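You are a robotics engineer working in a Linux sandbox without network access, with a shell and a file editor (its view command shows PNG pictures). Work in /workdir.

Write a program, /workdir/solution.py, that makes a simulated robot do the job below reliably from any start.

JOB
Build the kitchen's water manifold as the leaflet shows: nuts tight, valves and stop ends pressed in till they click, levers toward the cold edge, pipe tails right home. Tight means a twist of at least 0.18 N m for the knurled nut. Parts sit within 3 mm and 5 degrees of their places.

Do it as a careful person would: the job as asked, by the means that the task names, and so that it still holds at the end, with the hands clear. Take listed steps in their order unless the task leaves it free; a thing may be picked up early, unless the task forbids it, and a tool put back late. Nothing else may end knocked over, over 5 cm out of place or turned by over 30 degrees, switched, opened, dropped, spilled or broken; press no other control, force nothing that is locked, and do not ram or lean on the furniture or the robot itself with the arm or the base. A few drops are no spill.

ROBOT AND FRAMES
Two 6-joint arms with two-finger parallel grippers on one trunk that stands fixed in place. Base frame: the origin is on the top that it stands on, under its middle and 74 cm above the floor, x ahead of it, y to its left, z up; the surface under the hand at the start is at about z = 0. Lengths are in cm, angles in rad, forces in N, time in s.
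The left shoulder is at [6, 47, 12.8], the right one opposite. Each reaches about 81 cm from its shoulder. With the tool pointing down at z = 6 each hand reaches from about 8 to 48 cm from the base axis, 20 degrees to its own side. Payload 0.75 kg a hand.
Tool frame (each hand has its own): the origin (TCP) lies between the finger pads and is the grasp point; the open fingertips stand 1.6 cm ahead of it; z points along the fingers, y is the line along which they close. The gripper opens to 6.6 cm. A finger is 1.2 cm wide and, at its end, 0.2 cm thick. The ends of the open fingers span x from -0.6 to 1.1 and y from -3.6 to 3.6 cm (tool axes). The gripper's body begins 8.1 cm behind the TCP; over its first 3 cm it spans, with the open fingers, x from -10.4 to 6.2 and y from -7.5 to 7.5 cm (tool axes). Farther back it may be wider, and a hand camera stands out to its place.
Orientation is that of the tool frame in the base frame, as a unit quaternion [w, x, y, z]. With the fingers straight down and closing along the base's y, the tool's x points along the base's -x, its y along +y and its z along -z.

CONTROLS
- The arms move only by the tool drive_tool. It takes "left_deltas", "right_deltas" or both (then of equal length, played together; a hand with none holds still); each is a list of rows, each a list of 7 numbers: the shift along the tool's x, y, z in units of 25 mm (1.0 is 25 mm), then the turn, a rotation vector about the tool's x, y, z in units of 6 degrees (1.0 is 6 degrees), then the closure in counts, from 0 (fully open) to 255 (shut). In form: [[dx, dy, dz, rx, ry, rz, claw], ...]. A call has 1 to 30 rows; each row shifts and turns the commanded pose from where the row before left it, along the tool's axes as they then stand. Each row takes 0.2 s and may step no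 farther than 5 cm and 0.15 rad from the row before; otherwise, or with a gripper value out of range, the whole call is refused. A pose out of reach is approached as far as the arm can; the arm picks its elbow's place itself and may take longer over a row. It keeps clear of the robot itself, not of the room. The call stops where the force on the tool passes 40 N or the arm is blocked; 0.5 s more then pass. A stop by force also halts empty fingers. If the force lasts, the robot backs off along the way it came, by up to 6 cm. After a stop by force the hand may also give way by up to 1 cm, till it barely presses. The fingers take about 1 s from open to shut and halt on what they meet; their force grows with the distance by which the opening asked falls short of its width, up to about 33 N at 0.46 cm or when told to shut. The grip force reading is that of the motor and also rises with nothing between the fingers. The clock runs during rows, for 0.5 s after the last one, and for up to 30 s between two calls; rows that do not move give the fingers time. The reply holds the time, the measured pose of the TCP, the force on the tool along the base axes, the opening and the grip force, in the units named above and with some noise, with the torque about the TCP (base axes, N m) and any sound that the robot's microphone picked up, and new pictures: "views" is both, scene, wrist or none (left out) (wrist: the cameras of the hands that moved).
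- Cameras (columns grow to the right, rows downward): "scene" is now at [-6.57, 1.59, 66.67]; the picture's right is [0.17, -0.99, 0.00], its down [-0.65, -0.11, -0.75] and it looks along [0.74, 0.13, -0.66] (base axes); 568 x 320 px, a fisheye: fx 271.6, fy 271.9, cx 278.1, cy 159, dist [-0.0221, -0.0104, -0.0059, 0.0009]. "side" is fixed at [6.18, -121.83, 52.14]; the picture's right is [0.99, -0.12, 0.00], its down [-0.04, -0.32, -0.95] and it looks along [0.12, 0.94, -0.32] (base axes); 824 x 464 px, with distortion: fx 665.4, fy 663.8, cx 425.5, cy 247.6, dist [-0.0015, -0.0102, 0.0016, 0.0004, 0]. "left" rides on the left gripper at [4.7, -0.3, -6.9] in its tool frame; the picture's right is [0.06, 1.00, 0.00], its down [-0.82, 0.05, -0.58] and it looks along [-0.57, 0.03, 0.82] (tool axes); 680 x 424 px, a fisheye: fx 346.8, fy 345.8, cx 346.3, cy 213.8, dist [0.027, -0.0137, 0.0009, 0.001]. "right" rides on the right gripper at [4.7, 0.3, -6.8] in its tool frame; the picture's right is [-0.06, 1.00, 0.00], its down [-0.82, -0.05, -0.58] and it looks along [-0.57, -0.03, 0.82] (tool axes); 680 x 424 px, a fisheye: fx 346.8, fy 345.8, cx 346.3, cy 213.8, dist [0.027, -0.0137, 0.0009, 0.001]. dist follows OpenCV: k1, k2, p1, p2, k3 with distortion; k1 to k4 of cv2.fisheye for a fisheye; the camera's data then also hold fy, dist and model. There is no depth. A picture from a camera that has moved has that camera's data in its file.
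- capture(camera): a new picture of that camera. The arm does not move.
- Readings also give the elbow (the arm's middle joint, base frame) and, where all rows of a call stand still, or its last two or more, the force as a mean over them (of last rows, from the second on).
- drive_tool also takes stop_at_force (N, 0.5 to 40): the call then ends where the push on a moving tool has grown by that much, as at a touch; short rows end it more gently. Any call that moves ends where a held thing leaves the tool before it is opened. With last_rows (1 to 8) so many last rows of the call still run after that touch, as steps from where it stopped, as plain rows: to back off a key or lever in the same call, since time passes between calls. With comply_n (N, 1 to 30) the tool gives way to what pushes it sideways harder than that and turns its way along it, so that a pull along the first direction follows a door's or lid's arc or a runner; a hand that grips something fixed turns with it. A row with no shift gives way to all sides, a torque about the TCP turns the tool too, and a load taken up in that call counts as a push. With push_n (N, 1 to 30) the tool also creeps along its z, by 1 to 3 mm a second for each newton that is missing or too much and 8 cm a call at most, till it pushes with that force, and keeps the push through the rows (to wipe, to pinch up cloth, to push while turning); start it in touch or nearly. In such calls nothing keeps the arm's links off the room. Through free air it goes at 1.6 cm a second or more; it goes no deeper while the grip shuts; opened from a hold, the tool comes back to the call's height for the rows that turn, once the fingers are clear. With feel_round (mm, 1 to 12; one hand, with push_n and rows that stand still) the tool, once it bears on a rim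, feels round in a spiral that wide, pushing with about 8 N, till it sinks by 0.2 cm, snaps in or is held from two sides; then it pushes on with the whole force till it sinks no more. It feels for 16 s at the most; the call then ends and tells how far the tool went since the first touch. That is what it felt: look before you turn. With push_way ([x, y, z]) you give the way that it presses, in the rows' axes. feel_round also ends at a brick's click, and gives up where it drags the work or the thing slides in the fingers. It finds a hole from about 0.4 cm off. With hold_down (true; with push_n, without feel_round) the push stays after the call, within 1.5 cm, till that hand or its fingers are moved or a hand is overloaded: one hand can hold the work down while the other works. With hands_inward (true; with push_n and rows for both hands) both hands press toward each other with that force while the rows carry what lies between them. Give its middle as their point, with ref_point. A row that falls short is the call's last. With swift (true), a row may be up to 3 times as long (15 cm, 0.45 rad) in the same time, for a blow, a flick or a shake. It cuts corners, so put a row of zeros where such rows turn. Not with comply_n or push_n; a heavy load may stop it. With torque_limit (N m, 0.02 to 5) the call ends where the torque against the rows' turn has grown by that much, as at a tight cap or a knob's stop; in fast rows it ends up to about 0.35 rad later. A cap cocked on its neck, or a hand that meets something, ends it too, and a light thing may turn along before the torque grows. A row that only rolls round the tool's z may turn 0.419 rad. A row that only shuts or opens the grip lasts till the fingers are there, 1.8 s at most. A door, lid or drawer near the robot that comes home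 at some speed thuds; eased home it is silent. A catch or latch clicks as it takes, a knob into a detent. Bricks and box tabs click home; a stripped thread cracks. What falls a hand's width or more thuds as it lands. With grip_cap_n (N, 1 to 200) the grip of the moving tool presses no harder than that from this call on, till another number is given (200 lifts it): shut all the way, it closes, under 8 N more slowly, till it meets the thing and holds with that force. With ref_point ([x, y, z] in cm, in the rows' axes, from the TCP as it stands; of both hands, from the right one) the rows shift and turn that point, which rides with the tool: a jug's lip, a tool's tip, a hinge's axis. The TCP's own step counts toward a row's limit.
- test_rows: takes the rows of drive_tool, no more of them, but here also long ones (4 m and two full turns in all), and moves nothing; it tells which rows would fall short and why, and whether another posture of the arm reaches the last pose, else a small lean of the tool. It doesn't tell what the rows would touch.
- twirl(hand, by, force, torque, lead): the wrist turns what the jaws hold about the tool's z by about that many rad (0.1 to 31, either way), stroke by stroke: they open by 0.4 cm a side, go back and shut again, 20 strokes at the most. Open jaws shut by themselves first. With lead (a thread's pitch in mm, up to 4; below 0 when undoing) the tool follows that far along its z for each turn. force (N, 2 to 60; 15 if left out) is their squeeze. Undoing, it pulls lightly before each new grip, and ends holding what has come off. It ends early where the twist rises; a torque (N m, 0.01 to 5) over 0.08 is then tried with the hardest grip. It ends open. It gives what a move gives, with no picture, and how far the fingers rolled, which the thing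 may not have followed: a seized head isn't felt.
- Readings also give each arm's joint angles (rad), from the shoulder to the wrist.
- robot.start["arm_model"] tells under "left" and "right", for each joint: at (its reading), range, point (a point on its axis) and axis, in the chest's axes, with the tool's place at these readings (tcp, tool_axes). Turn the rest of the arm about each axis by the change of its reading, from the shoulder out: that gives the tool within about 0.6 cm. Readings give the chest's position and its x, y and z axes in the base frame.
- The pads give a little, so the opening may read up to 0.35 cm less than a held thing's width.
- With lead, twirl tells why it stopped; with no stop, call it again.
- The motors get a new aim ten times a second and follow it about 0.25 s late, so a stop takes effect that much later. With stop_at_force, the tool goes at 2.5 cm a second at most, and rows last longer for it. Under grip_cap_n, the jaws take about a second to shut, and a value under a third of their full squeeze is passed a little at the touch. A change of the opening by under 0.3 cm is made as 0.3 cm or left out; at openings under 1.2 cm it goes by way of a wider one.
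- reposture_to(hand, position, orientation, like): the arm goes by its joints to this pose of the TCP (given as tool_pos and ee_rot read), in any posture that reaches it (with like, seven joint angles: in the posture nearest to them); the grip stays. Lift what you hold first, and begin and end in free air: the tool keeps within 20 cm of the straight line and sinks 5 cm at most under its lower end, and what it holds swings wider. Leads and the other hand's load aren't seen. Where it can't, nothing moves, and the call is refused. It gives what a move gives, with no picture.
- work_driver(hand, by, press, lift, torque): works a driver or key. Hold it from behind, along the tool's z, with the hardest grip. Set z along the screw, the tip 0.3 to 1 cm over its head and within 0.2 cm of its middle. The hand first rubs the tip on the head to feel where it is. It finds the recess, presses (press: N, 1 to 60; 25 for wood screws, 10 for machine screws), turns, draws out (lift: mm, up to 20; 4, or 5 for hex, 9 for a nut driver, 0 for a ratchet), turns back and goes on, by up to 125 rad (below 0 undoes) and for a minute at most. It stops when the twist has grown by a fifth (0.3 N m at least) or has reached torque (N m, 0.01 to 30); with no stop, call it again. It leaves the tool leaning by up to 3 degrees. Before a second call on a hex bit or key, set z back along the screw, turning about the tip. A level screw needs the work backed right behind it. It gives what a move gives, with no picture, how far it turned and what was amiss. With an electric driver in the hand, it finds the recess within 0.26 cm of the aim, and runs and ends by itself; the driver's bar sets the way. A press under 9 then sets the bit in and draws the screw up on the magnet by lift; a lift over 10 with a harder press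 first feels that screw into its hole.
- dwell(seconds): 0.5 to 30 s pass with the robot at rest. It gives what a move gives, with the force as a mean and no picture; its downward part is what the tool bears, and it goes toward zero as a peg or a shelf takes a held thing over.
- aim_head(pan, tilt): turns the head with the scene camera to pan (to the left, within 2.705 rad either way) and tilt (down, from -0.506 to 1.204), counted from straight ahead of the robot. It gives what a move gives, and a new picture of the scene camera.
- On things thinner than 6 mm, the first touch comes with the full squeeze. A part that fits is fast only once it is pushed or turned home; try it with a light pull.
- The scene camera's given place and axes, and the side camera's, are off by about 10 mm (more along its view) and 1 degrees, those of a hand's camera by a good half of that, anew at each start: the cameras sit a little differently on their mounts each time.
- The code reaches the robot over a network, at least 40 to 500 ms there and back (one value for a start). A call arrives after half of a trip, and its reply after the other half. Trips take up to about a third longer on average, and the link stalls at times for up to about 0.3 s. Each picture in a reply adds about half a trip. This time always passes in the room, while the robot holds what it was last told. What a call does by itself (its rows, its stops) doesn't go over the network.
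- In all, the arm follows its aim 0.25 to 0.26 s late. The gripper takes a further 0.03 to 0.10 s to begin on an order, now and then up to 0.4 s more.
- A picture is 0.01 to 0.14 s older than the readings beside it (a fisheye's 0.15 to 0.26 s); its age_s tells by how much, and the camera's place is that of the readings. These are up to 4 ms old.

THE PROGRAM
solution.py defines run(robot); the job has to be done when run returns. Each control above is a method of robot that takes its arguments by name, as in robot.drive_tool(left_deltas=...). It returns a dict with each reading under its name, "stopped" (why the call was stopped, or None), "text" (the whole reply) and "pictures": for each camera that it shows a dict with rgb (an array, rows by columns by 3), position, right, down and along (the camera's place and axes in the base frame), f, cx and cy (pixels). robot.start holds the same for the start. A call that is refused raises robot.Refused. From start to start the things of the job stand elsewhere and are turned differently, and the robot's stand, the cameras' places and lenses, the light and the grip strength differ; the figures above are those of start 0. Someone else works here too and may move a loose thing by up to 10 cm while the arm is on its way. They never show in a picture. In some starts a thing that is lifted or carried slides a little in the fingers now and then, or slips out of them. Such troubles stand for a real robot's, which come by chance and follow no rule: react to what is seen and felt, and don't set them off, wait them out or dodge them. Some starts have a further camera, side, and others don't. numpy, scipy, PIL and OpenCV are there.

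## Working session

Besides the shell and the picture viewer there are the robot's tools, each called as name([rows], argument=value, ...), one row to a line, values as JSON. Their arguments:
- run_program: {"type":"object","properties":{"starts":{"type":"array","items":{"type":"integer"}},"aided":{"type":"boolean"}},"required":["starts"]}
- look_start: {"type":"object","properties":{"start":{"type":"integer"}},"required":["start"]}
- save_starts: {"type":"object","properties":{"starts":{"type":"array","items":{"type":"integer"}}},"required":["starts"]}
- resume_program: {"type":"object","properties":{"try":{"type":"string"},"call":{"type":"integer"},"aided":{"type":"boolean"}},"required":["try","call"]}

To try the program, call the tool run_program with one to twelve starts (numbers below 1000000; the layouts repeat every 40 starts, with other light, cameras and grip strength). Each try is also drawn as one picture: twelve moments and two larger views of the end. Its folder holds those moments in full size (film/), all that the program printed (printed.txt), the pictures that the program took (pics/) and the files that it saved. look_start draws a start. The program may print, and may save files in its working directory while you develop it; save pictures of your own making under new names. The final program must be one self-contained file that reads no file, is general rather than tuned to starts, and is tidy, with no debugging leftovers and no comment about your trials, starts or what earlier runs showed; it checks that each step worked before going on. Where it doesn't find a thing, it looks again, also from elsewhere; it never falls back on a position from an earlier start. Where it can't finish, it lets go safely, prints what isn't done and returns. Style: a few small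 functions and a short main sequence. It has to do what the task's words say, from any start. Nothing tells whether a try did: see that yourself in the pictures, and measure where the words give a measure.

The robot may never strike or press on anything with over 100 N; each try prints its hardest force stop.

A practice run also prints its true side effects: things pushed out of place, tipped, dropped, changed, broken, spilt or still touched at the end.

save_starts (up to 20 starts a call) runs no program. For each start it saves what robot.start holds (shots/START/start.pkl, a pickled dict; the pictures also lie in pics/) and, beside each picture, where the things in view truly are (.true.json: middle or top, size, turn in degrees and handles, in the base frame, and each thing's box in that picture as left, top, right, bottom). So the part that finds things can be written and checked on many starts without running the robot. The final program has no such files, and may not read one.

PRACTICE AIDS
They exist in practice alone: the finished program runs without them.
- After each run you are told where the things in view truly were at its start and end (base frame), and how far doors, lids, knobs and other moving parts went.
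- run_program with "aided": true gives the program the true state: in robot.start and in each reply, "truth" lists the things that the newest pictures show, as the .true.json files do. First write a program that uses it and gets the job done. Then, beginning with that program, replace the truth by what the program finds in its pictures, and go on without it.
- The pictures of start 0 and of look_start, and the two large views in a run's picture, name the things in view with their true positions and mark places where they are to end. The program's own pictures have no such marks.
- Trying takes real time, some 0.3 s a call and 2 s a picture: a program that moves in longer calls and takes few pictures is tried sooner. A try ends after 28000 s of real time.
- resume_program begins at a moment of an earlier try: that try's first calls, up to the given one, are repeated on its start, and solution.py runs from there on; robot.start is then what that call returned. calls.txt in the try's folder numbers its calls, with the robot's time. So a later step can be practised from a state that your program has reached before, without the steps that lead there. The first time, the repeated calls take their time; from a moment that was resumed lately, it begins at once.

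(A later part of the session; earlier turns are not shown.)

```bash
cd /workdir; cat src/e_arm.py src/f_calib.py src/i_plan.py
```

```text
# ---------------------------------------------------------------- arms

UPPER, FORE, HAND, CRANK = np.hypot(5.95, 30), 30.0, 19.975, np.arctan2(5.95, 30)
JOINT_LOW = np.array([-2.9, -1.2, 0.45, -2.2, 0.3, -2.98])
JOINT_HIGH = np.array([2.9, 1.18, 2.8, 2.2, 2.14, 2.98])
DRAG = np.array([0.17, 0.96, 0.47, 0.14, 0.19, 0.26]) * DEG
HOOK = np.array([0.9, 1.0, 1.2, 1.1, 1.1, 1.1]) * DEG
STIFFNESS = np.array([100, 290, 370, 50, 60, 12]) * 100.0
SHOULDER = np.array([0, 1, 0, 0, 0, 0])
ROW_UNITS = np.array([6 * DEG] * 3 + [2.5] * 3)
OVERREACH, MOST_TRIM, TRIM_GAIN = 0.07, 2 * DEG, 0.6 + 0.4 * SHOULDER
FULL_OPENING, CAMERA = 6.6, np.array([4.7, 0, -6.8])


def lower_limits(load):
    """The joints' lower limits. With a manifold the elbow has to stay well bent, or its friction reads as a blow."""
    return JOINT_LOW + (0, 0, 0.4 * bool(load and "manifold" in load.name), 0, 0, 0)


class Arm:
    """One arm. Its readings are corrected by joint offsets and a camera mount that calibrate() finds,
    and its commands lead each joint by the friction that it drags and the load that bends it."""

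    def __init__(self, robot, side):
        self.robot, self.side, self.sign = robot, side, 1 if side == "left" else -1
        self.shoulder, self.home = np.array([6.0, 47.0 * self.sign, 12.8]), hand_pose((34, 52 * self.sign, 27), 0)
        self.offsets, self.mount = np.zeros(6), np.eye(4)
        self.claw, self.held, self.hold, self.width, self.clicked = 0, None, None, 0.0, False
        self.take(robot.start)
        self.restart()

    def take(self, reply):
        w, x, y, z = reply[self.side + "_ee_rot"]
        self.reading = shift(*reply[self.side + "_tool_pos"]) @ turn(*Rotation.from_quat([x, y, z, w]).as_rotvec())
        self.joints = np.delete(reply[self.side + "_joint angles"], 2)
        self.opening, self.reply = reply[self.side + "_opening"], reply
        self.twist = -self.reading[:3, 2] @ reply[self.side + "_wrist_torque"]
        self.force = np.array(reply[self.side + "_force"])
        self.clicked |= any(line.startswith("heard") and "snap" in line for line in reply["text"].splitlines())
        if self.held:
            self.held.pose = self.pose @ inv(self.hold)

    def restart(self):
        self.command, self.aim, self.known = self.reading, self.joints, False
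        self.lead, self.trim, self.press = np.zeros(6), np.zeros(6), 0.0

    def heed(self, reply):
        """Takes the reply to a move; returns why the arm stopped short, or None."""
        self.take(reply)
        if reply["stopped"]:
            note("  STOP", reply["stopped"][:70], self.pose[:3, 3])
            self.restart()
        if self.held and self.opening < self.width - 0.6:
            name, self.held = self.held.name, None
            raise Mishap(f"the {name} slipped out of the fingers")
        return reply["stopped"]

    def reposture(self, command):
        """Goes by the joints to a command that is near; returns whether the robot has taken it."""
        x, y, z, w = Rotation.from_matrix(command[:3, :3]).as_quat()
        try:
            reply = self.robot.reposture_to(hand=self.side, position=command[:3, 3].tolist(),
                                            orientation=[w, x, y, z], like=np.insert(self.joints, 2, 0).tolist())
        except self.robot.Refused as why:
            note("  REFUSED", str(why)[:200])
            return False
        self.command = command
        self.heed(reply)
        return True

    def align(self):
        """Tells the robot the command afresh, as it drifts over many rows and is lost at a stop."""
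        if not self.known:
            self.command, self.known = self.reading, True
        self.reposture(self.command)

    def forward(self, q):
        s = -self.sign
        return (shift(*self.shoulder) @ turn(z=s * q[0]) @ turn(y=q[1]) @ shift(5.95, 0, 30) @ turn(y=q[2])
                @ shift(z=FORE) @ turn(z=s * q[3]) @ turn(y=q[4]) @ turn(z=s * q[5]) @ shift(z=HAND))

    def pose_at(self, q):
        return self.forward(q + self.offsets)

    def joints_for(self, poses):
        x, y, z = np.moveaxis(poses[..., :3, 3] - HAND * poses[..., :3, 2] - self.shoulder, -1, 0)
        swing, s = np.arctan2(y, x), -self.sign
        bend = np.arccos(np.clip((x * x + y * y + z * z - UPPER ** 2 - FORE ** 2) / (2 * UPPER * FORE), -1, 1))
        rise = np.arctan2(np.hypot(x, y), z) - np.arctan2(FORE * np.sin(bend), UPPER + FORE * np.cos(bend))
        east, north, up = np.moveaxis(poses[..., :3, :3], (-2, -1), (0, 1))
        out, across = east * np.cos(swing) + north * np.sin(swing), north * np.cos(swing) - east * np.sin(swing)
        cos, sin = np.cos(rise + bend), np.sin(rise + bend)
        under, along = out * cos - up * sin, out * sin + up * cos
        return np.stack([s * swing, rise - CRANK, bend + CRANK, s * np.arctan2(across[2], under[2]),
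                         np.arccos(np.clip(along[2], -1, 1)), s * np.arctan2(along[1], -along[0])], -1) - self.offsets

    def room(self, poses, load=None):
        """How far (rad) the joints stay inside their working range at these poses; below 0 is out of reach."""
        q = self.joints_for(poses)
        return np.minimum(q - lower_limits(load), JOINT_HIGH - q).min(-1)

    def within_reach(self, pose, slack=0.0):
        """The pose, drawn toward the shoulder if the arm is too short for it."""
        inward = unit((self.shoulder - pose[:3, 3]) * (1, 1, 0))
        least = lower_limits(self.held)[2] - slack
        while self.joints_for(pose)[2] < least and inward @ (self.shoulder - pose[:3, 3]) > 20:
            pose = shift(*inward / 4) @ pose
        return pose

    def sag(self, q):
        """How far the arm's weight, less the force with which it is to press down, bends each joint."""
        def energy(q):
            tool = self.pose_at(q)
            return 480 * np.cos(q[1] + CRANK) + (10.6 - self.press) * tool[2, 3] - 8.1 * HAND * tool[2, 2]
        return (energy(q) - np.array([energy(q + nudge) for nudge in 1e-4 * np.eye(6)])) / 1e-4 / STIFFNESS

    def correction(self, q):
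        return self.pose_at(q) @ inv(self.forward(q))

    @property
    def pose(self):
        return self.correction(self.joints) @ self.reading

    def at_home(self):
        return norm(self.pose[:3, 3] - self.home[:3, 3]) < 5

    def path(self, goals, pace=3.0):
        """Joint angles, a row each, along straight lines through the goals where the joints allow it."""
        rows = [self.aim]
        for goal in goals:
            a, b, start = rows[-1], self.joints_for(goal), self.pose_at(rows[-1])
            count = int(np.ceil(max(norm(goal[:3, 3] - start[:3, 3]) / pace, abs(b - a).sum() / 0.25,
                                    norm(gap(start, goal)[:3]) / 0.1, abs(b - a)[5] / 0.1, 1)))
            shares = np.linspace(0, 1, count + 1)[1:, None]
            swung = a + shares * (b - a)
            straight = np.array([self.pose_at(q) for q in swung])
            straight[:, :3, 3] = start[:3, 3] + shares * (goal[:3, 3] - start[:3, 3])
            rows += list(self.joints_for(straight) if self.room(straight).min() > -0.05 else swung)
        return rows[1:]

    def drive(self, rows, views="none", **options):
        deltas = {self.side + "_deltas": [[*map(float, row), self.claw] for row in rows]}
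        return self.heed(self.robot.drive_tool(**deltas, views=views, **options))

    def aim_at(self, q):
        """Takes the joint angles as the new aim; returns the command that gets the arm there."""
        self.lead, self.aim = np.clip(self.lead + (q - self.aim) / (0.15 * DEG), -1, 1), q
        return self.forward(q + DRAG * self.lead + self.trim - self.sag(q))

    def glide(self, q):
        """Goes by the joints to angles that are near, which is more exact than going by rows."""
        self.known = True
        if not self.reposture(self.aim_at(q)):
            self.follow([q])
        elif not self.known:
            raise Mishap(f"the {self.side} arm met something")

    def follow(self, path, rest=0, views="none", **options):
        """Goes along the joint angles. Returns whether the torque limit, if one is given, ended the move."""
        if not self.known:
            self.align()
        rows = []
        for q in [*path, *[path[-1]] * rest]:
            first, six = self.command, gap(self.command, self.aim_at(q))
            count = int(np.ceil(max(norm(six[:3]) / 0.145, norm(six[3:]) / 4.8, 1)))
            for share in np.linspace(0, 1, count + 1)[1:]:
                rows.append(np.roll(gap(self.command, first @ step(share * six)) / ROW_UNITS, 3))
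                self.command = first @ step(share * six)
        for first in range(0, len(rows), 30):
            if stop := self.drive(rows[first:first + 30], views if first + 30 >= len(rows) else "none", **options):
                if "torque grew" not in stop:
                    raise Mishap(f"the {self.side} arm met something")
                return True
        return False

    def move(self, *goals, pace=3.0, **options):
        self.follow(self.path([self.within_reach(goal, OVERREACH) for goal in goals], pace), **options)

    def settle(self, goal, way, tolerance, point=(0, 0, 0), slack=0.3):
        """Brings a point of the tool to its place, within the tolerance across the way and the slack along it,
        with each joint ready to go on against the way."""
        if self.room(goal, self.held) < -OVERREACH:
            raise Mishap(f"the {self.side} arm does not reach its place")
        q = self.joints_for(goal)
        away = q - self.joints_for(shift(*way) @ goal)
        self.follow(self.path([goal], 1.2))
        for _ in range(4):
            miss = apply(self.pose, point) - apply(goal, point)
            note("  settle", miss, (q - self.joints) / DEG, self.trim / DEG)
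            if norm(np.cross(miss, way)) < tolerance and abs(miss @ way) < slack:
                break
            hook = HOOK * np.where(abs(away) > 0.2 * DEG, np.sign(away), np.where(self.lead > 0, -1, 1))
            shortfall = (q - self.joints) * (self.lead * hook < -0.5 * HOOK)
            self.trim = np.clip(self.trim + TRIM_GAIN * shortfall, -MOST_TRIM, MOST_TRIM)
            for share in 1, 0.3, 0:
                self.glide(q + share * hook)
        if norm(apply(self.pose, point) - apply(goal, point)) > 0.8:
            raise Mishap(f"the {self.side} arm does not get to its place")

    def wound(self, q):
        """How far the hand is rolled in the sense that tightens."""
        return -self.sign * q[5]

    def wind(self, angle, about=(0, 0, 0), **options):
        """Rolls the hand to this angle, keeping a point of the tool where it is."""
        end, centre = np.r_[self.aim[:5], -self.sign * angle], apply(self.pose_at(self.aim), about)
        poses = map(self.pose_at, np.linspace(self.aim, end, 2 + int(norm(end - self.aim) / 0.13))[1:])
        return self.follow([self.joints_for(shift(*centre - apply(pose, about)) @ pose) for pose in poses], **options)

    def nudge(self, angle):
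        """Turns the command a little about the hand's axis."""
        self.command = self.command @ turn(z=angle)
        self.drive([(0, 0, 0, 0, 0, angle / ROW_UNITS[0])])

    def bear(self, force):
        """Presses straight down with this force, and no other, from where the hand stands.
        Only the shoulder is led past its friction, so the other joints hold still."""
        self.aim = np.where(SHOULDER, self.joints, self.aim) if self.press and force else self.joints
        self.lead, self.press = np.sign(force) * SHOULDER, force
        self.follow([self.aim], rest=1)

    def grip(self, opening, views="none"):
        self.claw = int(round(255 * np.clip(1 - opening / FULL_OPENING, 0, 1)))
        self.drive(np.zeros((2, 6)), views)


# ---------------------------------------------------------------- calibration

WORKPLACE = np.array([28.0, 4.0, 0.0])
PLATE_MARKS = [("red", 0.81), ("blue", 0.81)]
MOUNT_SPREAD = np.array([0.5 * DEG] * 3 + [0.5, 0.5, 1.0])
OFFSET_SPREAD = np.array([1.2, 0.4, 0.4, 3, 3, 3]) * DEG


def sight_fingers(view):
    starts = [view.fingers.at(view.tool @ shift(x, 0, z)) for x in (-0.7, 0.7) for z in (-1.6, 0, 1.6)]
    return max((fit(start, [view], [], [0.02] * 3 + [1] * 3, 1.0) for start in starts), key=lambda f: f.support)


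def sight_plate(view, guess, doubt, yaws):
    area = [(middle - doubt, middle + doubt) for middle in guess.pose[:2, 3]]
    poses = search(guess.at(np.eye(4)), PLATE_MARKS, [view], area, yaws, 3)
    fits = [fit(guess.at(pose), [view], [], [0.1] * 3 + [2] * 3, 0.9) for _, pose in poses]
    return max((f for f in fits if f.support > 0.7 and f.seen > 100), key=lambda f: f.support * f.seen, default=None)


def adjust(arms, plate, sightings):
    """Finds the joint offsets, the camera mounts and the plate's pose that explain the sightings best."""
    def settle(x):
        plate.pose = flat @ shift(*x[:2]) @ turn(z=x[2])
        for arm, own in zip(arms, x[3:].reshape(-1, 12)):
            arm.offsets, arm.mount = own[:6], step(own[6:])

    def misses(x):
        settle(x)
        return np.concatenate([
            root @ gap(view.told @ view.arm.mount @ seen,
                       view.reading if name == "fingers" else inv(view.arm.correction(view.joints)) @ plate.pose)
            for view, name, seen, root in sightings])

    flat = shift(*plate.pose[:2, 3]) @ turn(z=heading(plate.pose[:, 0]))
    spread = np.concatenate([[10, 10, 0.5]] + [OFFSET_SPREAD, MOUNT_SPREAD] * len(arms))
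    x = np.zeros(len(spread))
    for _ in range(8):
        x, _ = improve(lambda x: misses(x) / 6, x, spread, 0.4)
    return misses(x)


def sighting(view, thing):
    floor = np.diag([0.1 * DEG] * 3 + [0.02] * 3) ** 2
    doubt = inv(thing.certainty + 1e-3 * np.eye(6)) + floor
    return view, thing.name, inv(view.pose) @ thing.pose, np.linalg.cholesky(inv(doubt)).T


def facing(target, azimuth, lean, distance, roll=0.0, slant=0.34):
    """A tool pose whose camera sees the target this far away, and by the slant off the fingers' direction."""
    pose = hand_pose((0, 0, 0), azimuth, lean) @ turn(x=roll)
    return shift(*(target - apply(pose, CAMERA + distance * np.array([-np.sin(slant), 0, np.cos(slant)])))) @ pose


TOUR = [(0, .45, 0), (-.7, .1, .3), (-1.5, -.1, -.3), (-1.6, .4, .2), (-.6, -.4, 0), (0, .1, -.35), (.7, -.3, .3),
        (1.6, .1, -.3), (1.5, -.4, .2), (.7, .5, 0), (.2, .6, .3), (-.4, .6, -.3)]


def calibrate(arms):
    """Each hand looks at its own fingers, and at the plate from many sides. Returns the plate."""
    board, sightings, known = Thing("plate", plate(), shift(*WORKPLACE)), [], False
    for arm in arms:
        arm.move(arm.home)
    for arm in arms:
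        views = []
        for swing, lean, roll in TOUR * 2:
            middle = board.pose[:3, 3]
            goal = arm.within_reach(facing(middle, heading(middle - arm.shoulder) + swing, lean, 27, roll))
            if len(views) == len(TOUR) or arm.room(goal) < 0 or (goal @ shift(z=-HAND))[0, 3] < 14:
                continue
            arm.move(goal, rest=2, views="wrist")
            view = View(arm)
            if len(views) < 2:
                sightings.append(sighting(view, sight_fingers(view)))
                adjust(arms, board, sightings)
                view.place()
            yaws = heading(board.pose[:, 0]) + np.arange(-8, 9, 4) * DEG if known else np.arange(0, 360, 5) * DEG
            seen = sight_plate(view, board, 7 if known else 20, yaws)
            if seen:
                board.pose, known = seen.pose, True
                views.append(view)
                sightings.append(sighting(view, seen))
                misses = adjust(arms, board, sightings)
                note("cal", arm.side, round(seen.support, 2), seen.seen, np.median(abs(misses)), abs(misses).max())
        arm.move(arm.home)
    return board


# ---------------------------------------------------------------- planning

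REGRIP, DETOUR = 2.0, 9.0
HUBS = np.array([shift(x, 0, 22) @ turn(*spin) for x in (22, 32) for spin in Rotation.random(150, 1).as_rotvec()])


def other(bench, arm):
    return bench.arms[arm is bench.arms[0]]


class Route:
    """Prices the ways of a part to one of its targets: straight, by way of a stand on which it is gripped anew,
    and by way of the other hand. After repeated mishaps the prices vary at random, so that other ways get tried."""

    def __init__(self, bench, part, targets):
        self.bench, self.part, self.kind, self.targets = bench, part, KINDS[part.name], targets
        self.relief = Relief(bench.obstacles(part))
        self.stands = bench.stands(self.kind, self.relief)
        self.whim = 0.5 * max(0, bench.failures - 1)

    def effort(self, arm, poses, holds, in_air=False):
        """How awkward it is for the hand to have the part at each pose with each hold; infinite where it cannot."""
        tools = poses[:, None] @ holds["pose"]
        lean = np.arccos(np.clip(-tools[..., 2, 2], -1, 1))
        if in_air:
            room = np.minimum(arm.room(tools, self.part), arm.room(tools @ shift(z=-8), self.part))
            able, costs = (room > 0.1) & (arm.sign * tools[..., 1, 2] < -0.3), 0.2 * lean
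        else:
            room = np.minimum(arm.room(tools, self.part), arm.room(shift(z=2.5) @ tools, self.part))
            able, costs = (room > 0) & (lean < 0.8), lean + 3 * lean ** 2
        costs += np.interp(room, (0, 0.15, 0.35), (1.6, 0.4, 0)) + 0.02 * abs(arm.joints_for(tools)[..., 5]) + holds["price"]
        costs += self.whim * np.random.random(costs.shape)
        for width in set(holds["width"]):
            some = able & (holds["width"] == width)
            costs[some] += self.relief.crowding(tools[some], hand_points(width + SPARE))
        return np.where(able, costs, np.inf)

    @cached_property
    def stand_costs(self):
        costs = np.full(len(self.stands), np.inf)
        for arm in self.bench.arms:
            onward = self.effort(arm, self.targets, self.kind.holds).min(0)
            able = np.isfinite(onward)
            costs = np.minimum(costs, (self.effort(arm, self.stands, self.kind.holds[able]) + onward[able]).min(1, initial=np.inf))
        return costs + REGRIP

    def set_down(self, arm, holds, by_stand):
        """For each hold the least cost to the end, and the place where the hand then sets the part down."""
        places, costs = self.targets, self.effort(arm, self.targets, holds)
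        if by_stand:
            useful = np.argsort(self.stand_costs)[:150]
            places = np.concatenate([places, self.stands[useful]])
            costs = np.vstack([costs, self.effort(arm, self.stands[useful], holds) + self.stand_costs[useful, None]])
        return costs.min(0), places[costs.argmin(0)]

    @cache
    def takings(self, taker):
        onward = self.set_down(taker, self.kind.holds, True)[0]
        holds = self.kind.holds[np.isfinite(onward)]
        return holds, self.effort(taker, HUBS, holds, True) + onward[np.isfinite(onward)]

    def pass_on(self, arm, hold):
        """The least cost to the end by way of the other hand, with the hub where they meet and that hand's hold."""
        holds, costs = self.takings(other(self.bench, arm))
        costs = costs + self.effort(arm, HUBS, hold[None], True) + REGRIP
        giver = Thing("hand", fingers(hold["width"] + SPARE) + HAND_BODY, hold["pose"])
        for k in np.flatnonzero(np.isfinite(costs).any(0)):
            free = giver.distance(apply(holds[k]["pose"], hand_points(holds[k]["width"] + SPARE))).min()
            costs[:, k] += np.inf if free < 0.15 else max(0, 1 - free)
        if not np.isfinite(costs).any():
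            return np.inf, None, None
        hub, k = np.unravel_index(costs.argmin(), costs.shape)
        return costs[hub, k], HUBS[hub], holds[k]

    def cheapest(self, offers):
        """Of the offers, each an arm with holds and their costs so far, the best: its cost, arm and hold,
        where to bring the part, and the other hand's hold if that is to take it there."""
        best = (np.inf,)
        for regrips in 0, 1:
            for arm, holds, costs in offers:
                if len(holds) and best[0] > regrips * REGRIP + costs.min():
                    onward, places = self.set_down(arm, holds, regrips > 0)
                    k = (costs + onward).argmin()
                    best = min(best, (costs[k] + onward[k], arm, holds[k], places[k], None), key=lambda plan: plan[0])
        for arm, holds, costs in offers:
            for k in np.argsort(costs)[:12]:
                if best[0] > 2 * REGRIP + costs[k]:
                    onward, hub, taken = self.pass_on(arm, holds[k])
                    best = min(best, (costs[k] + onward, arm, holds[k], hub, taken), key=lambda plan: plan[0])
        return best

    def plan(self):
        """The best plan for the part as it rests or is held. Where it has no other, it names no place:
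        the part is then to be laid down somewhere else first."""
        offers = [(arm, np.array([(arm.hold, arm.width, 0)], HOLD), np.zeros(1))
                  for arm in self.bench.arms if arm.held is self.part]
        for arm in [] if offers else self.bench.arms:
            costs = self.effort(arm, self.part.pose[None], self.kind.holds)[0]
            offers.append((arm, self.kind.holds[np.isfinite(costs)], costs[np.isfinite(costs)]))
        detours = [(DETOUR + costs.min(), arm, holds[costs.argmin()], None, None) for arm, holds, costs in offers if len(holds)]
        return min(self.cheapest(offers), *detours, (np.inf,), key=lambda plan: plan[0])
```

```bash
cd /workdir; cat src/j_moves.py
```

```text
# ---------------------------------------------------------------- moves

SLIPS = [shift(x, 0, z) @ turn(y=angle * DEG) for x, z in ((0, 0), (0.7, 0), (-0.7, 0), (0, 0.7), (0, -0.7))
         for angle in range(-48, 49, 12)]
TRIES = [(0, 0), (0, 0), (0.14, 0), (-0.14, 0), (0, 0.14), (0, -0.14)]


def bulk(arm):
    """Points of the hand and of what it holds, in the tool's frame."""
    points = hand_points(round(arm.opening * 2) / 2)
    return np.vstack([points, apply(inv(arm.hold), KINDS[arm.held.name].points)]) if arm.held else points


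def travel(bench, arm, goal, **options):
    """Goes to the goal, or as little above it as need be, by a short way that keeps clear of everything."""
    def lifted(pose, height, hub=None):
        x, y, z = pose[:3, 3]
        return arm.within_reach(shift(*np.subtract(hub or (x, y), (x, y)), max(0, height - z)) @ pose)

    def price(path):
        poses = np.array([arm.pose_at(q) for q in path])
        headroom = relief.headroom(points @ poses[:, :3, :3].swapaxes(1, 2) + poses[:, None, :3, 3], 1.8).min(1)
        return len(path) + 10 * np.maximum(0, 1.5 - headroom).sum() + 500 * max(0, -0.05 - arm.room(poses).min())

    relief, points, start = Relief(bench.obstacles(arm.held)), bulk(arm), arm.pose_at(arm.aim)
    goal = arm.within_reach(goal)
    goal = lifted(goal, goal[2, 3] + min(6, 0.7 - relief.headroom(apply(goal, points), 0.6).min()))
    arm.align()
    arm.trim = np.zeros(6)
    paths = [arm.path([lifted(start, height), *(lifted(end, height, hub) for end in (start, goal) if hub),
                       lifted(goal, height), goal])
             for hub in (None, (30, 18 * arm.sign)) for height in (0, 12, 15, 18, 21, 24, 28)]
    note("  travel", arm.side, goal[:3, 3], np.argmin([price(p) for p in paths]), min(map(price, paths)))
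    arm.follow(min(paths, key=price), **options)


def look(bench, arm, goal):
    travel(bench, arm, goal, rest=2, views="wrist")
    return View(arm)


def check_hold(bench, arm, view):
    """Learns from the view how the held part sits in the fingers, in which it may have slid or swung.
    Returns whether it has done so."""
    pad, part = arm.pose @ shift(*PAD), arm.held
    seen = best_fit(part, view, bench.things(part), (0.01, 0.04, 0.02, 0.3, 0.05, 0.3), pad, SLIPS, 0.33 if part.name == "nut" else 0.55)
    slip = gap(pad, seen.pose @ inv(part.pose) @ pad)
    note("  held", seen.support, seen.seen, slip / U)
    part.pose = seen.pose @ lever_turn(seen, view, bench.things(part))
    arm.hold = inv(part.pose) @ arm.pose
    return norm(slip[:3]) > 5 * DEG or norm(slip[3:]) > 0.6


def from_cold_edge(bench, valve):
    """A view of a seated valve in which its lever shows against its body."""
    ahead = heading(bench.plate.pose[:, 1])
    ways = np.array(list(product((0, -0.35, 0.35), (0, -0.25, 0.25), (0, 0.25, 0.5))))
    goals = np.array([facing(middle(valve), ahead + swing, 0.15 - back, 17, roll, 0.34 + back) for swing, roll, back in ways])
    prices = abs(ways).sum(1) + Relief(bench.obstacles()).crowding(goals, hand_points(FULL_OPENING))
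    prices = np.array([prices + 10 * np.maximum(0, 0.15 - arm.room(goals)) + 0.3 * arm.at_home() for arm in bench.arms])
    side, way = np.unravel_index(prices.argmin(), prices.shape)
    note("  cold edge", side, ways[way], prices.min())
    take_turn(bench, bench.arms[side])
    travel(bench, bench.arms[side], goals[way])
    bench.arms[side].grip(FULL_OPENING, views="wrist")
    return View(bench.arms[side])


def survey(bench):
    """Looks over the whole bench, after repeated mishaps from other places than before."""
    views = []
    for arm in bench.arms:
        arm.grip(FULL_OPENING)
        for lookout in LOOKOUTS[arm.side]:
            spots = lookout + np.random.uniform(-1, 1, (20, 3)) * (7, 7, 50) * (bench.failures > 1)
            goals = [arm.within_reach(facing(np.array([x, y, 0]), azimuth * DEG, 0.1, 34)) for x, y, azimuth in spots]
            views.append(look(bench, arm, max(goals, key=lambda goal: min(arm.room(goal), 0.15))))
        travel(bench, arm, arm.home)
    bench.recognise(views)


def way_up(tool):
    """The steepest way along the pads."""
    return unit(UP - tool[2, 1] * tool[:3, 1])


def aloof(tool):
    """A pose that is clear of a part between the fingers, and has it in view."""
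    return shift(*2.5 * way_up(tool)) @ tool @ shift(z=-6.5)


def grasp(arm, part, hold, way):
    """Comes to the part against the way and grips it."""
    tool, width = part.pose @ hold["pose"], hold["width"]
    arm.grip(width + SPARE)
    arm.settle(shift(*2.5 * way) @ tool, way, 0.12)
    arm.move(tool, pace=0.5)
    short = way @ (arm.pose - tool)[:3, 3]
    if short > 0.12:
        arm.move(shift(*-short * way) @ tool)
    miss = gap(tool, arm.pose)
    arm.grip(0)
    note("  gripped", arm.opening, miss / U, gap(tool, arm.pose) / U)
    if abs(arm.opening + 0.1 - width) > 0.4:
        arm.grip(max(width, arm.opening) + SPARE)
        raise Mishap(f"the fingers missed the {part.name}")
    arm.held, arm.hold, arm.width = part, hold["pose"] @ step(miss * (0, 1, 0, 1, 0, 1)), width


def release(arm, way):
    arm.bear(0)
    arm.held = None
    arm.grip(arm.width + SPARE)
    arm.move(shift(*way) @ arm.pose_at(arm.aim), pace=1.0)


def take_turn(bench, arm):
    """Sends the other arm home."""
    idle = other(bench, arm)
    if not idle.at_home():
        travel(bench, idle, idle.home)


def spot(bench, arm, part, hold):
    """Looks at the part from where the hand is about to take it, and learns how it truly rests."""
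    take_turn(bench, arm)
    arm.grip(hold["width"] + 2.5)
    view, frame = look(bench, arm, aloof(part.pose @ hold["pose"])), shift(*middle(part))
    shifts = [shift(*x * part.pose[:3, 0]) for x in np.arange(-part.high[0], part.high[0] + 0.1, 1.2)]
    seat = bench.seat_of(part)
    seen = best_fit(part, view, bench.things(part), (0.03, 0.03, 0.01 if seat else 0.2, 0.6, 0.6, 0.12), frame, shifts, 0.85)
    note("  spot", part.name, seen.support, seen.seen, gap(frame, seen.pose @ inv(part.pose) @ frame) / U)
    if seen.support < 0.42 or norm(middle(seen) - middle(part)) > 1.5:
        raise Mishap(f"the {part.name} is not where it was")
    part.pose = seen.pose if seat else seen.pose @ lever_turn(seen, view, bench.things(part))


def pick(route, arm, hold):
    """Grips the part and lifts it, unless it is one that is screwed or pushed in and has entered its seat.
    Returns False instead if a close look shows that the hold is much worse than planned."""
    part, planned = route.part, route.effort(arm, route.part.pose[None], hold[None])
    spot(route.bench, arm, part, hold)
    if route.effort(arm, part.pose[None], hold[None]) > planned + 1.2 + route.whim:
        note("  replan", planned, route.effort(arm, part.pose[None], hold[None]))
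        return False
    seat = route.bench.seat_of(part)
    grasp(arm, part, hold, way_up(part.pose @ hold["pose"]))
    if not seat or seat.step < NUTS:
        arm.move(shift(z=2.5) @ part.pose @ arm.hold, pace=0.6)
    return True


def hand_over(bench, giver, hub, hold):
    part, taker = giver.held, other(bench, giver)
    take_turn(bench, giver)
    if check_hold(bench, giver, look(bench, giver, hub @ giver.hold)):
        return
    taker.grip(hold["width"] + 2.5)
    travel(bench, taker, part.pose @ hold["pose"] @ shift(z=-12))
    taker.move(part.pose @ hold["pose"] @ shift(z=-6), rest=2, views="wrist")
    view, others = View(taker), [Thing("fingers", fingers(giver.opening), giver.pose)]
    seen = fit(part, [view], others, [0.03] * 3 + [0.5] * 3, 1.0)
    note("  offered", seen.support, seen.seen, gap(part.pose, seen.pose) / U)
    part.pose = seen.pose @ lever_turn(seen, view, others)
    grasp(taker, part, hold, -(part.pose @ hold["pose"])[:3, 2])
    release(giver, -9 * giver.pose[:3, 2])
    travel(bench, giver, giver.home)


def sink(arm, goal, force):
    """Lets the hand down toward the goal till it sticks and bears this force, or is pushed aside. It goes by steps
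    and, once it meets resistance, by pressing. Returns its height above the goal."""
    start, height, stride = arm.pose, arm.pose[2, 3] - goal[2, 3], 0.55
    while height > -0.8 and norm((arm.pose - start)[:2, 3]) < 0.45 and arm.press <= force + 10:
        if arm.press:
            arm.bear(arm.press)
        else:
            arm.glide(arm.joints_for(shift(z=height - stride) @ goal))
        before, height = height, arm.pose[2, 3] - goal[2, 3]
        stuck = before - height < 0.1
        note("  lower", float(arm.press), gap(goal @ inv(arm.hold), arm.held.pose) / U if arm.held else gap(goal, arm.pose) / U, arm.force, "snap" * arm.clicked)
        if stuck and arm.force[2] > force:
            break
        if arm.press:
            arm.press += 4 * stuck
        elif arm.force[2] > (7 if stuck else 12) or stride > 1.2:
            arm.aim, arm.press = arm.joints, 8
        else:
            stride += 0.25 * stuck
    return height


def shove(arm, goal):
    """Presses straight down, harder step by step, till there is a click."""
    for force in range(19, 41, 3):
        if arm.clicked or norm(arm.force) > 34 or arm.pose[2, 3] < goal[2, 3] - 0.7:
            break
        arm.bear(force)
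        note("  poke", float(arm.press), (arm.pose - goal)[:3, 3], arm.force, arm.clicked, "held" * bool(arm.held))


def withstands_pull(arm):
    """Tells whether the held part stays down under a light pull."""
    arm.bear(0)
    limit = arm.pose[2, 3] + 0.4
    for _ in range(2):
        if arm.pose[2, 3] < limit:
            arm.bear(-8)
            note("  pull", arm.pose[2, 3] - limit + 0.4, arm.force)
    stays = arm.pose[2, 3] < limit
    arm.bear(0)
    return stays


def take_aim(bench, arm, place, site):
    """Checks the hold and the site in the newest picture; returns where the place truly is."""
    view = View(arm)
    if check_hold(bench, arm, view):
        raise Mishap(f"the {arm.held.name} has slid in the fingers")
    return bench.centred(bench.locate(site, view) @ place, site, view) if site else place


def confirm_entry(bench, arm, place, short):
    """Makes sure that a part has gone down into its bore with the hand, and has not given way in the fingers."""
    if arm.held.name in PEG_FEET and not arm.clicked:
        arm.grip(0, views="wrist")
        if check_hold(bench, arm, View(arm)):
            miss = gap(place, arm.held.pose)
            if norm(miss[:2]) > 0.2 or miss[5] > short + 0.3:
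                raise Mishap(f"the {arm.held.name} has given way in the fingers")


def enter(bench, arm, place, site, force, short):
    """Brings the held part down to its place in the site, the things that are to take it, till it is at most
    this much short of it. It aims anew whenever it lands on a rim. Returns the true place."""
    entry = max(0, -Relief(bench.obstacles(arm.held)).headroom(apply(place, KINDS[arm.held.name].points), 0.45).min())
    look(bench, arm, shift(z=entry + 1) @ place @ arm.hold @ shift(-1.5, 0, -3.5))
    place = take_aim(bench, arm, place, site)
    arm.move(shift(z=entry + 2.7) @ place @ arm.hold, pace=1.5)
    for offset in TRIES:
        arm.move(shift(z=entry + 0.8) @ place @ arm.hold, pace=0.6, rest=1, views="wrist")
        place = take_aim(bench, arm, place, site)
        goal = shift(*offset) @ place @ arm.hold
        arm.settle(shift(z=entry + 0.7) @ goal, UP, 0.08, inv(arm.hold)[:3, 3])
        if -0.8 < sink(arm, goal, force) < short:
            confirm_entry(bench, arm, place, short)
            return shift(*offset) @ place
        arm.bear(0)
        arm.move(shift(z=max(1.5, goal[2, 3] + entry + 0.8 - arm.pose[2, 3])) @ arm.pose, pace=0.6)
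    raise Mishap(f"the {arm.held.name} does not go in")


def set_aside(bench, arm, place):
    part = arm.held
    place = enter(bench, arm, place, [bench.rack] if part.name in PEG_FEET else [], 7, 0.7)
    release(arm, 2.5 * way_up(arm.pose))
    part.pose = place
    arm.move(arm.pose_at(arm.aim) @ shift(z=-5))


def lay_down(bench, arm):
    """Lets go of the held part just above a bare spot of the bench."""
    tool = hand_pose((0, 0, 0), 0)
    tool[2, 3] = 0.3 - apply(tool, bulk(arm))[:, 2].min()
    goals = bench.bare_spots(apply(tool, bulk(arm)), Relief(bench.obstacles(arm.held))) @ tool
    if len(goals):
        goal = goals[arm.room(goals).argmax()]
        travel(bench, arm, shift(z=3) @ goal)
        arm.move(goal, pace=0.5)
    release(arm, 6 * UP)


def carry(bench, part, targets):
    """Gets the part into a hand that can bring it to one of the targets; returns that arm and target."""
    for _ in range(8):
        route = Route(bench, part, targets)
        cost, *plan = route.plan()
        if cost == np.inf:
            break
        arm, hold, place, taken = plan
        note("plan", part.name, cost, arm.side, "lean", place is None or np.arccos(-(place @ hold["pose"])[2, 2]) / DEG, place is None or place[:3, 3], taken is not None)
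        if arm.held is not part and not pick(route, arm, hold):
            continue
        if place is None:
            lay_down(bench, arm)
        elif taken is not None:
            hand_over(bench, arm, place, taken)
        elif norm(place[:3, 3] - targets[0, :3, 3]) > 0.1:
            set_aside(bench, arm, place)
        else:
            return arm, place
    raise Mishap(f"the {part.name} is out of reach")
```

```bash
cd /workdir; cat src/k_job.py src/z_main.py; cat dev/full.py dev/logger.py dev/build.sh dev/sub.py
```

```text
# ---------------------------------------------------------------- the job

PATIENCE, NUT_POST = 9, 2.3


def clicked(bench):
    return any(arm.clicked for arm in bench.arms)


def targets(bench, seat, part):
    """The poses in which the part fits the seat. A nut may start with a slight lean."""
    pose, leans = bench.seat_pose(seat), [np.eye(4)]
    for arm in bench.arms if seat.name == "nut" else []:
        axis = np.cross(unit((inv(pose) @ shift(*arm.shoulder))[:3, 3] * (1, 1, 0)), -UP)
        leans += [turn(*axis * angle * DEG) for angle in (2, 4, 6)]
    poses = np.concatenate([pose @ lean @ KINDS[seat.name].symmetry for lean in leans])
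    return poses[[np.argmin([norm(gap(pose, part.pose)) for pose in poses])]] if bench.seat_of(part) else poses


def choose(bench):
    """The next seat and its part: one that has entered its seat, one that is in hand, or the easiest to bring."""
    parts, costs = [arm.held for arm in bench.arms if arm.held] or bench.loose, {}
    for part in filter(bench.seat_of, parts):
        return bench.seat_of(part), part
    for seat in bench.due_seats():
        if min(costs.values(), default=np.inf) > 2 * REGRIP:
            costs |= {(seat, part): Route(bench, part, targets(bench, seat, part)).plan()[0]
                      for part in parts if part.name == seat.name}
    if min(costs.values(), default=np.inf) == np.inf:
        raise Mishap(f"no {bench.due_seats()[0].name} is to be had")
    return min(costs, key=costs.get)


def free_rolls(bench, arm, tool):
    """The ends of the longest roll that the hand can make about its axis without coming near anything."""
    relief, now = Relief(bench.obstacles(arm.held)), arm.wound(arm.joints_for(tool))
    rolls = np.linspace(-2.8, 2.8, 57)
    free = [relief.headroom(apply(tool @ turn(z=roll - now), skin(HAND_BODY, 1.5)), 0.9).min() > 0 for roll in rolls]
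    first, last = max(np.flatnonzero(np.diff(np.r_[0, free, 0])).reshape(-1, 2), key=np.ptp, default=(0, 0))
    if last - first < 5:
        raise Mishap("there is no room to turn the nut")
    return rolls[first], rolls[last - 1]


def proves_tight(arm):
    """Turns on by tiny steps, and tells whether the twist stays well above what is asked."""
    twists = [0, 0]
    while len(twists) < 18 and min(twists[-2:]) < 0.34:
        arm.nudge(0.025)
        twists.append(arm.twist)
    note("  twists", np.array(twists), arm.opening)
    return np.minimum(twists[1:], twists[:-1]).max() > 0.26


def start_nut(bench, arm, seat, place, first, last):
    """Sets the held nut on its stud and turns it about its own axis till it has caught. Returns its true place."""
    for _ in range(3):
        place = place @ turn(z=arm.wound(arm.joints_for(place @ arm.hold)) - first)
        place = enter(bench, arm, place, bench.assembly(), seat.force, seat.short)
        arm.move(shift(z=-0.3) @ arm.pose)
        arm.wind(last, inv(arm.hold)[:3, 3], torque_limit=0.15)
        if withstands_pull(arm):
            return place
        arm.move(shift(z=2) @ arm.pose, pace=1.0)
    raise Mishap("the nut does not catch the thread")


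def flank(arm, place):
    """Brings the open fingers round the nut: low enough to hold it, and clear of the clamp under it."""
    tool = place @ hand_pose((0, 0, NUT_POST), 0)
    post = tool @ turn(z=arm.wound(arm.joints) - arm.wound(arm.joints_for(tool))) @ shift(-0.1)
    for _ in range(4):
        miss = (arm.pose - post)[:3, 3]
        note("  flank", miss)
        if norm(miss[:2]) < 0.25 and abs(miss[2]) < 0.17:
            return
        arm.settle(post, UP, 0.1, slack=0.1)
        arm.bear(0)
    if abs(arm.pose - post)[2, 3] > 0.3:
        raise Mishap("the fingers do not come round the nut")


def screw_on(bench, arm, seat, place):
    """Turns the held nut down, stroke by stroke, till it is tight right from the start of a stroke."""
    first, last = free_rolls(bench, arm, place @ arm.hold)
    if not (bench.seat_of(arm.held) and withstands_pull(arm)):
        place = start_nut(bench, arm, seat, place, first, last)
    for _ in range(int(80 / (last - first)) + 3):
        arm.bear(0)
        arm.grip(arm.width + SPARE)
        flank(arm, place)
        arm.wind(first)
        flank(arm, place)
        arm.grip(0)
        arm.move(shift(z=-0.15) @ arm.pose)
        stopped = arm.wind(last, torque_limit=0.12) or arm.twist > 0.17
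        note("  stroke", (arm.pose[:3, 3] - place[:3, 3] - NUT_POST * UP), arm.twist, arm.opening, stopped, arm.wound(arm.joints) - first)
        if stopped and arm.wound(arm.joints) < first + 0.6 and proves_tight(arm):
            return
    raise Mishap("the nut does not get tight")


def bed(bench, arm, seat, place):
    """Lowers a manifold into its cradles clear of their high end wall, and then slides it up to that wall."""
    goal = enter(bench, arm, place @ shift(-0.3), bench.assembly(), seat.force, seat.short) @ shift(0.5) @ arm.hold
    for _ in range(3):
        arm.bear(0)
        arm.move(shift(z=min(0.2, arm.pose[2, 3] - goal[2, 3])) @ goal, pace=0.2)
        sink(arm, goal, seat.force)
        if gap(goal @ inv(arm.hold), arm.held.pose)[3] > -0.25:
            break


def put_in(bench, arm, seat, place):
    """Lets the held part down into its seat, or sets it right if it has entered that already."""
    if bench.seat_of(arm.held):
        sink(arm, place @ arm.hold, seat.force)
    else:
        place = enter(bench, arm, place, bench.assembly(), seat.force, seat.short)
    if seat.step >= PUSH_FITS:
        shove(arm, place @ arm.hold)


def press_home(bench, arm, seat, part):
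    """Presses on the part's rim with both fingertips."""
    tool, top = arm.pose_at(arm.aim), apply(part.pose, (0, 0, part.high[2]))
    tip, proud = np.array([0.4 - np.clip(6 * tool[2, 0], -0.45, 0.45), 0, 1.6]), part.pose[2, 3] - seat.z
    goal = shift(*top - proud * UP - apply(tool, tip)) @ tool
    arm.grip(1.2 if seat.name == "pipe" else 1.7)
    arm.settle(shift(z=proud + 0.8) @ goal, UP, 0.1, tip)
    sink(arm, goal, 8)
    with suppress(Mishap):
        shove(arm, goal)
    arm.bear(0)
    arm.move(shift(z=proud + 0.8) @ goal, pace=0.6)
    arm.grip(part.high[0] * 2 + SPARE)
    part.pose = bench.seat_pose(seat)


def inspect(bench, seat, part, view):
    """Finds how the part sits in its seat; returns how far it is off its place."""
    bench.locate([*bench.assembly(), part], view)
    seen = best_fit(part, view, bench.things(part), (0.02, 0.02, 0.03, 0.5, 0.5, 0.3), part.pose)
    if seen.support < 0.35 or not bench.seat_of(seen):
        raise Mishap(f"the {part.name} is not in its seat")
    part.pose = seen.pose @ lever_turn(seen, view, bench.things(part))
    miss = gap(bench.seat_pose(seat), part.pose)
    note("RESULT", *seat[1:4], seen.support, seen.seen, miss / U)
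    return miss


def is_home(bench, arm, seat, part):
    """Draws the hand back from the part that it has let go, and tells whether that is right down in its seat."""
    place = bench.seat_pose(seat)
    part.pose = shift(z=np.clip(part.pose[2, 3] - place[2, 3], 0, 1)) @ place
    arm.move(arm.pose_at(arm.aim) @ shift(z=-6.5), rest=2, views="wrist")
    miss = inspect(bench, seat, part, View(arm))
    return miss[5] + abs(miss[1]) * part.high[0] < seat.high if seat.high else clicked(bench)


def is_square(bench, seat, part):
    if "valve" in part.name:
        inspect(bench, seat, part, from_cold_edge(bench, part))
    return abs(gap(bench.seat_pose(seat), part.pose)[2]) < 3 * DEG or len(KINDS[part.name].symmetry) > 2


def seat_part(bench, seat, part):
    arm, place = carry(bench, part, targets(bench, seat, part))
    {1: bed, NUTS: screw_on}.get(seat.step, put_in)(bench, arm, seat, place)
    release(arm, 2.5 * way_up(arm.pose))
    for presses in range(3):
        if is_home(bench, arm, seat, part):
            return
        if seat.step < PUSH_FITS or presses == 2:
            raise Mishap(f"the {part.name} is not home")
        press_home(bench, arm, seat, part)


def install(bench):
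    seat, part = choose(bench)
    for _ in range(3):
        seat_part(bench, seat, part)
        if is_square(bench, seat, part):
            return bench.accept(seat, part)
    raise Mishap(f"the {part.name} is not square")


def clear_hands(bench, keep):
    """Draws the hands back from the work. A part that is not in a seat is kept in hand, or else laid down."""
    for arm in sorted(bench.arms, key=lambda arm: bool(arm.held)):
        if arm.held and not bench.seat_of(arm.held):
            arm.bear(0)
            arm.move(shift(z=3) @ arm.pose, pace=1.0)
            if keep:
                continue
            lay_down(bench, arm)
        elif not arm.at_home():
            arm.width = max(arm.opening, arm.width * bool(arm.held))
            release(arm, -9 * arm.pose[:3, 2])
        travel(bench, arm, arm.home)


def work(bench):
    """Gets ready, as far as that is needed at first or after a mishap, and fits the next part."""
    if bench.failures:
        clear_hands(bench, keep=bench.failures % 4)
    if not bench.plate:
        bench.plate = calibrate(bench.arms)
        calibrated(bench)
    if not bench.rack or bench.failures and not any(arm.held for arm in bench.arms):
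        survey(bench)
        checkpoint(bench)
    install(bench)


def build(bench):
    refused = bench.arms[0].robot.Refused
    while len(bench.fitted) < len(SEATS) and bench.failures < PATIENCE:
        try:
            work(bench)
            bench.failures = 0
        except (Mishap, refused) as mishap:
            print("Trying again:", mishap)
            note("MISHAP", mishap)
            bench.failures += 1
        checkpoint(bench)
    with suppress(Mishap, refused):
        clear_hands(bench, keep=False)
    left = [seat.name for seat in SEATS if seat not in bench.fitted]
    print("Not fitted: " + ", ".join(left) if left else "The manifold is built.")


def run(robot):
    build(Bench([Arm(robot, "left"), Arm(robot, "right")]))
def main(robot):
    build(Bench([Arm(robot, "left"), Arm(robot, "right")]))

import pickle, sys, time, traceback
np.set_printoptions(precision=2, suppress=True, linewidth=200)
class Logger:
    def __init__(s,robot):
        s._r=robot; s.start=robot.start; s.Refused=robot.Refused; s.log=[('start',{},s.strip(robot.start))]; s.truth=robot.start.get('truth'); s.n=0
    def strip(s,r):
        r=dict(r); r['pictures']={k:{a:b for a,b in v.items() if a!='rgb'} for k,v in r.get('pictures',{}).items()}; return r
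    def __getattr__(s,n):
        def f(**kw):
            r=getattr(s._r,n)(**kw); s.log.append((n,kw,s.strip(r))); s.truth=r.get('truth',s.truth); s.n+=1; return r
        return f
    def save(s): pickle.dump(s.log,open('log.pkl','wb'))
LOG=[]
def run(robot):
    robot=Logger(robot); LOG.append(robot)
    try: main(robot)
    except Exception: note('CRASH',traceback.format_exc()); print(traceback.format_exc()[-500:])
    finally: robot.save(); print('calls',robot.n,'cpu %.0f'%time.process_time())
def note(*a):
    with open('notes.txt','a') as f: print(LOG[0].n+LOG[0].n0,*[round(float(x),2) if isinstance(x,(float,np.floating)) else x for x in a],file=f)
def checkpoint(B):
    if not B.rack: return
    r=B.arms[0].robot; T=lambda t:(t.name,t.pose)
    pickle.dump(dict(arms=[{k:getattr(a,k) for k in ('offsets','mount','trim','claw','command','aim','lead','known','hold','width')}|{'held':B.loose.index(a.held) if a.held else None} for a in B.arms],plate=B.plate.pose,rack=B.rack.pose,behind=B.fixtures[1].pose,loose=[T(t) for t in B.loose],fitted={SEATS.index(s):T(t) for s,t in B.fitted.items()}),open('ck%d.pkl'%(r.n+r.n0),'wb'))
    note('checkpoint',len(B.fitted),'t=%.0f'%B.arms[0].robot.log[-1][2]['time'],'cpu=%.0f'%time.process_time()); r.save()
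Logger.n0=0
def restore(robot,f):
    d=pickle.load(open('/workdir/runs/'+f,'rb')); arms=[Arm(robot,'left'),Arm(robot,'right')]; robot.n0=int(f.split('ck')[-1][:-4])
    B=Bench(arms); B.plate=Thing('plate',plate(),d['plate']); B.rack=Thing('rack',rack(),d['rack']); B.fixtures.append(Thing('behind',TRAY_AND_LEAFLET,d['behind']))
    B.loose=[Thing(n,KINDS[n].solids,p) for n,p in d['loose']]; B.fitted={SEATS[k]:Thing(n,KINDS[n].solids,p) for k,(n,p) in d['fitted'].items()}
    for a,s in zip(arms,d['arms']): a.__dict__.update(s); a.held=None if s['held'] is None else B.loose[s['held']]
    pickle.dump({a.side:(a.offsets,a.mount) for a in arms}|{'plate':B.plate.pose},open('cal.pkl','wb'))
    return B
def calibrated(B):
    pickle.dump({a.side:(a.offsets,a.mount) for a in B.arms}|{'plate':B.plate.pose},open('cal.pkl','wb')); note('calibrated')
U=np.array([DEG]*3+[1]*3)
#!/bin/bash
# usage: build.sh [experiment.py]
cd /workdir
if [ -n "$1" ]; then cat src/[a-x]_*.py dev/logger.py "$@" > solution.py; else cat src/*.py > solution.py; fi
import glob
def sub(a,b,n=1):
    fs=[f for f in glob.glob('/workdir/src/*.py') if a in open(f).read()]
    assert len(fs)==1,(fs,a)
    s=open(fs[0]).read(); assert n==0 or s.count(a)==1,(s.count(a),a); open(fs[0],'w').write(s.replace(a,b))
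def func(name,new):
    """replace a top-level function or a method by name (def line prefix)"""
    import re
    hits=[]
    for f in glob.glob('/workdir/src/*.py'):
        s=open(f).read()
        for m in re.finditer(r'^( *)def %s\('%name,s,re.M): hits.append((f,s,m))
    assert len(hits)==1,(name,len(hits))
    f,s,m=hits[0]; ind=len(m.group(1))
    e=re.compile(r'\n+(?= {0,%d}[^ \n])|\n+\Z'%ind).search(s,m.end())
    open(f,'w').write(s[:m.start()]+new.strip('\n')+s[e.start():] if new.strip() else s[:m.start()]+s[e.end():])
```

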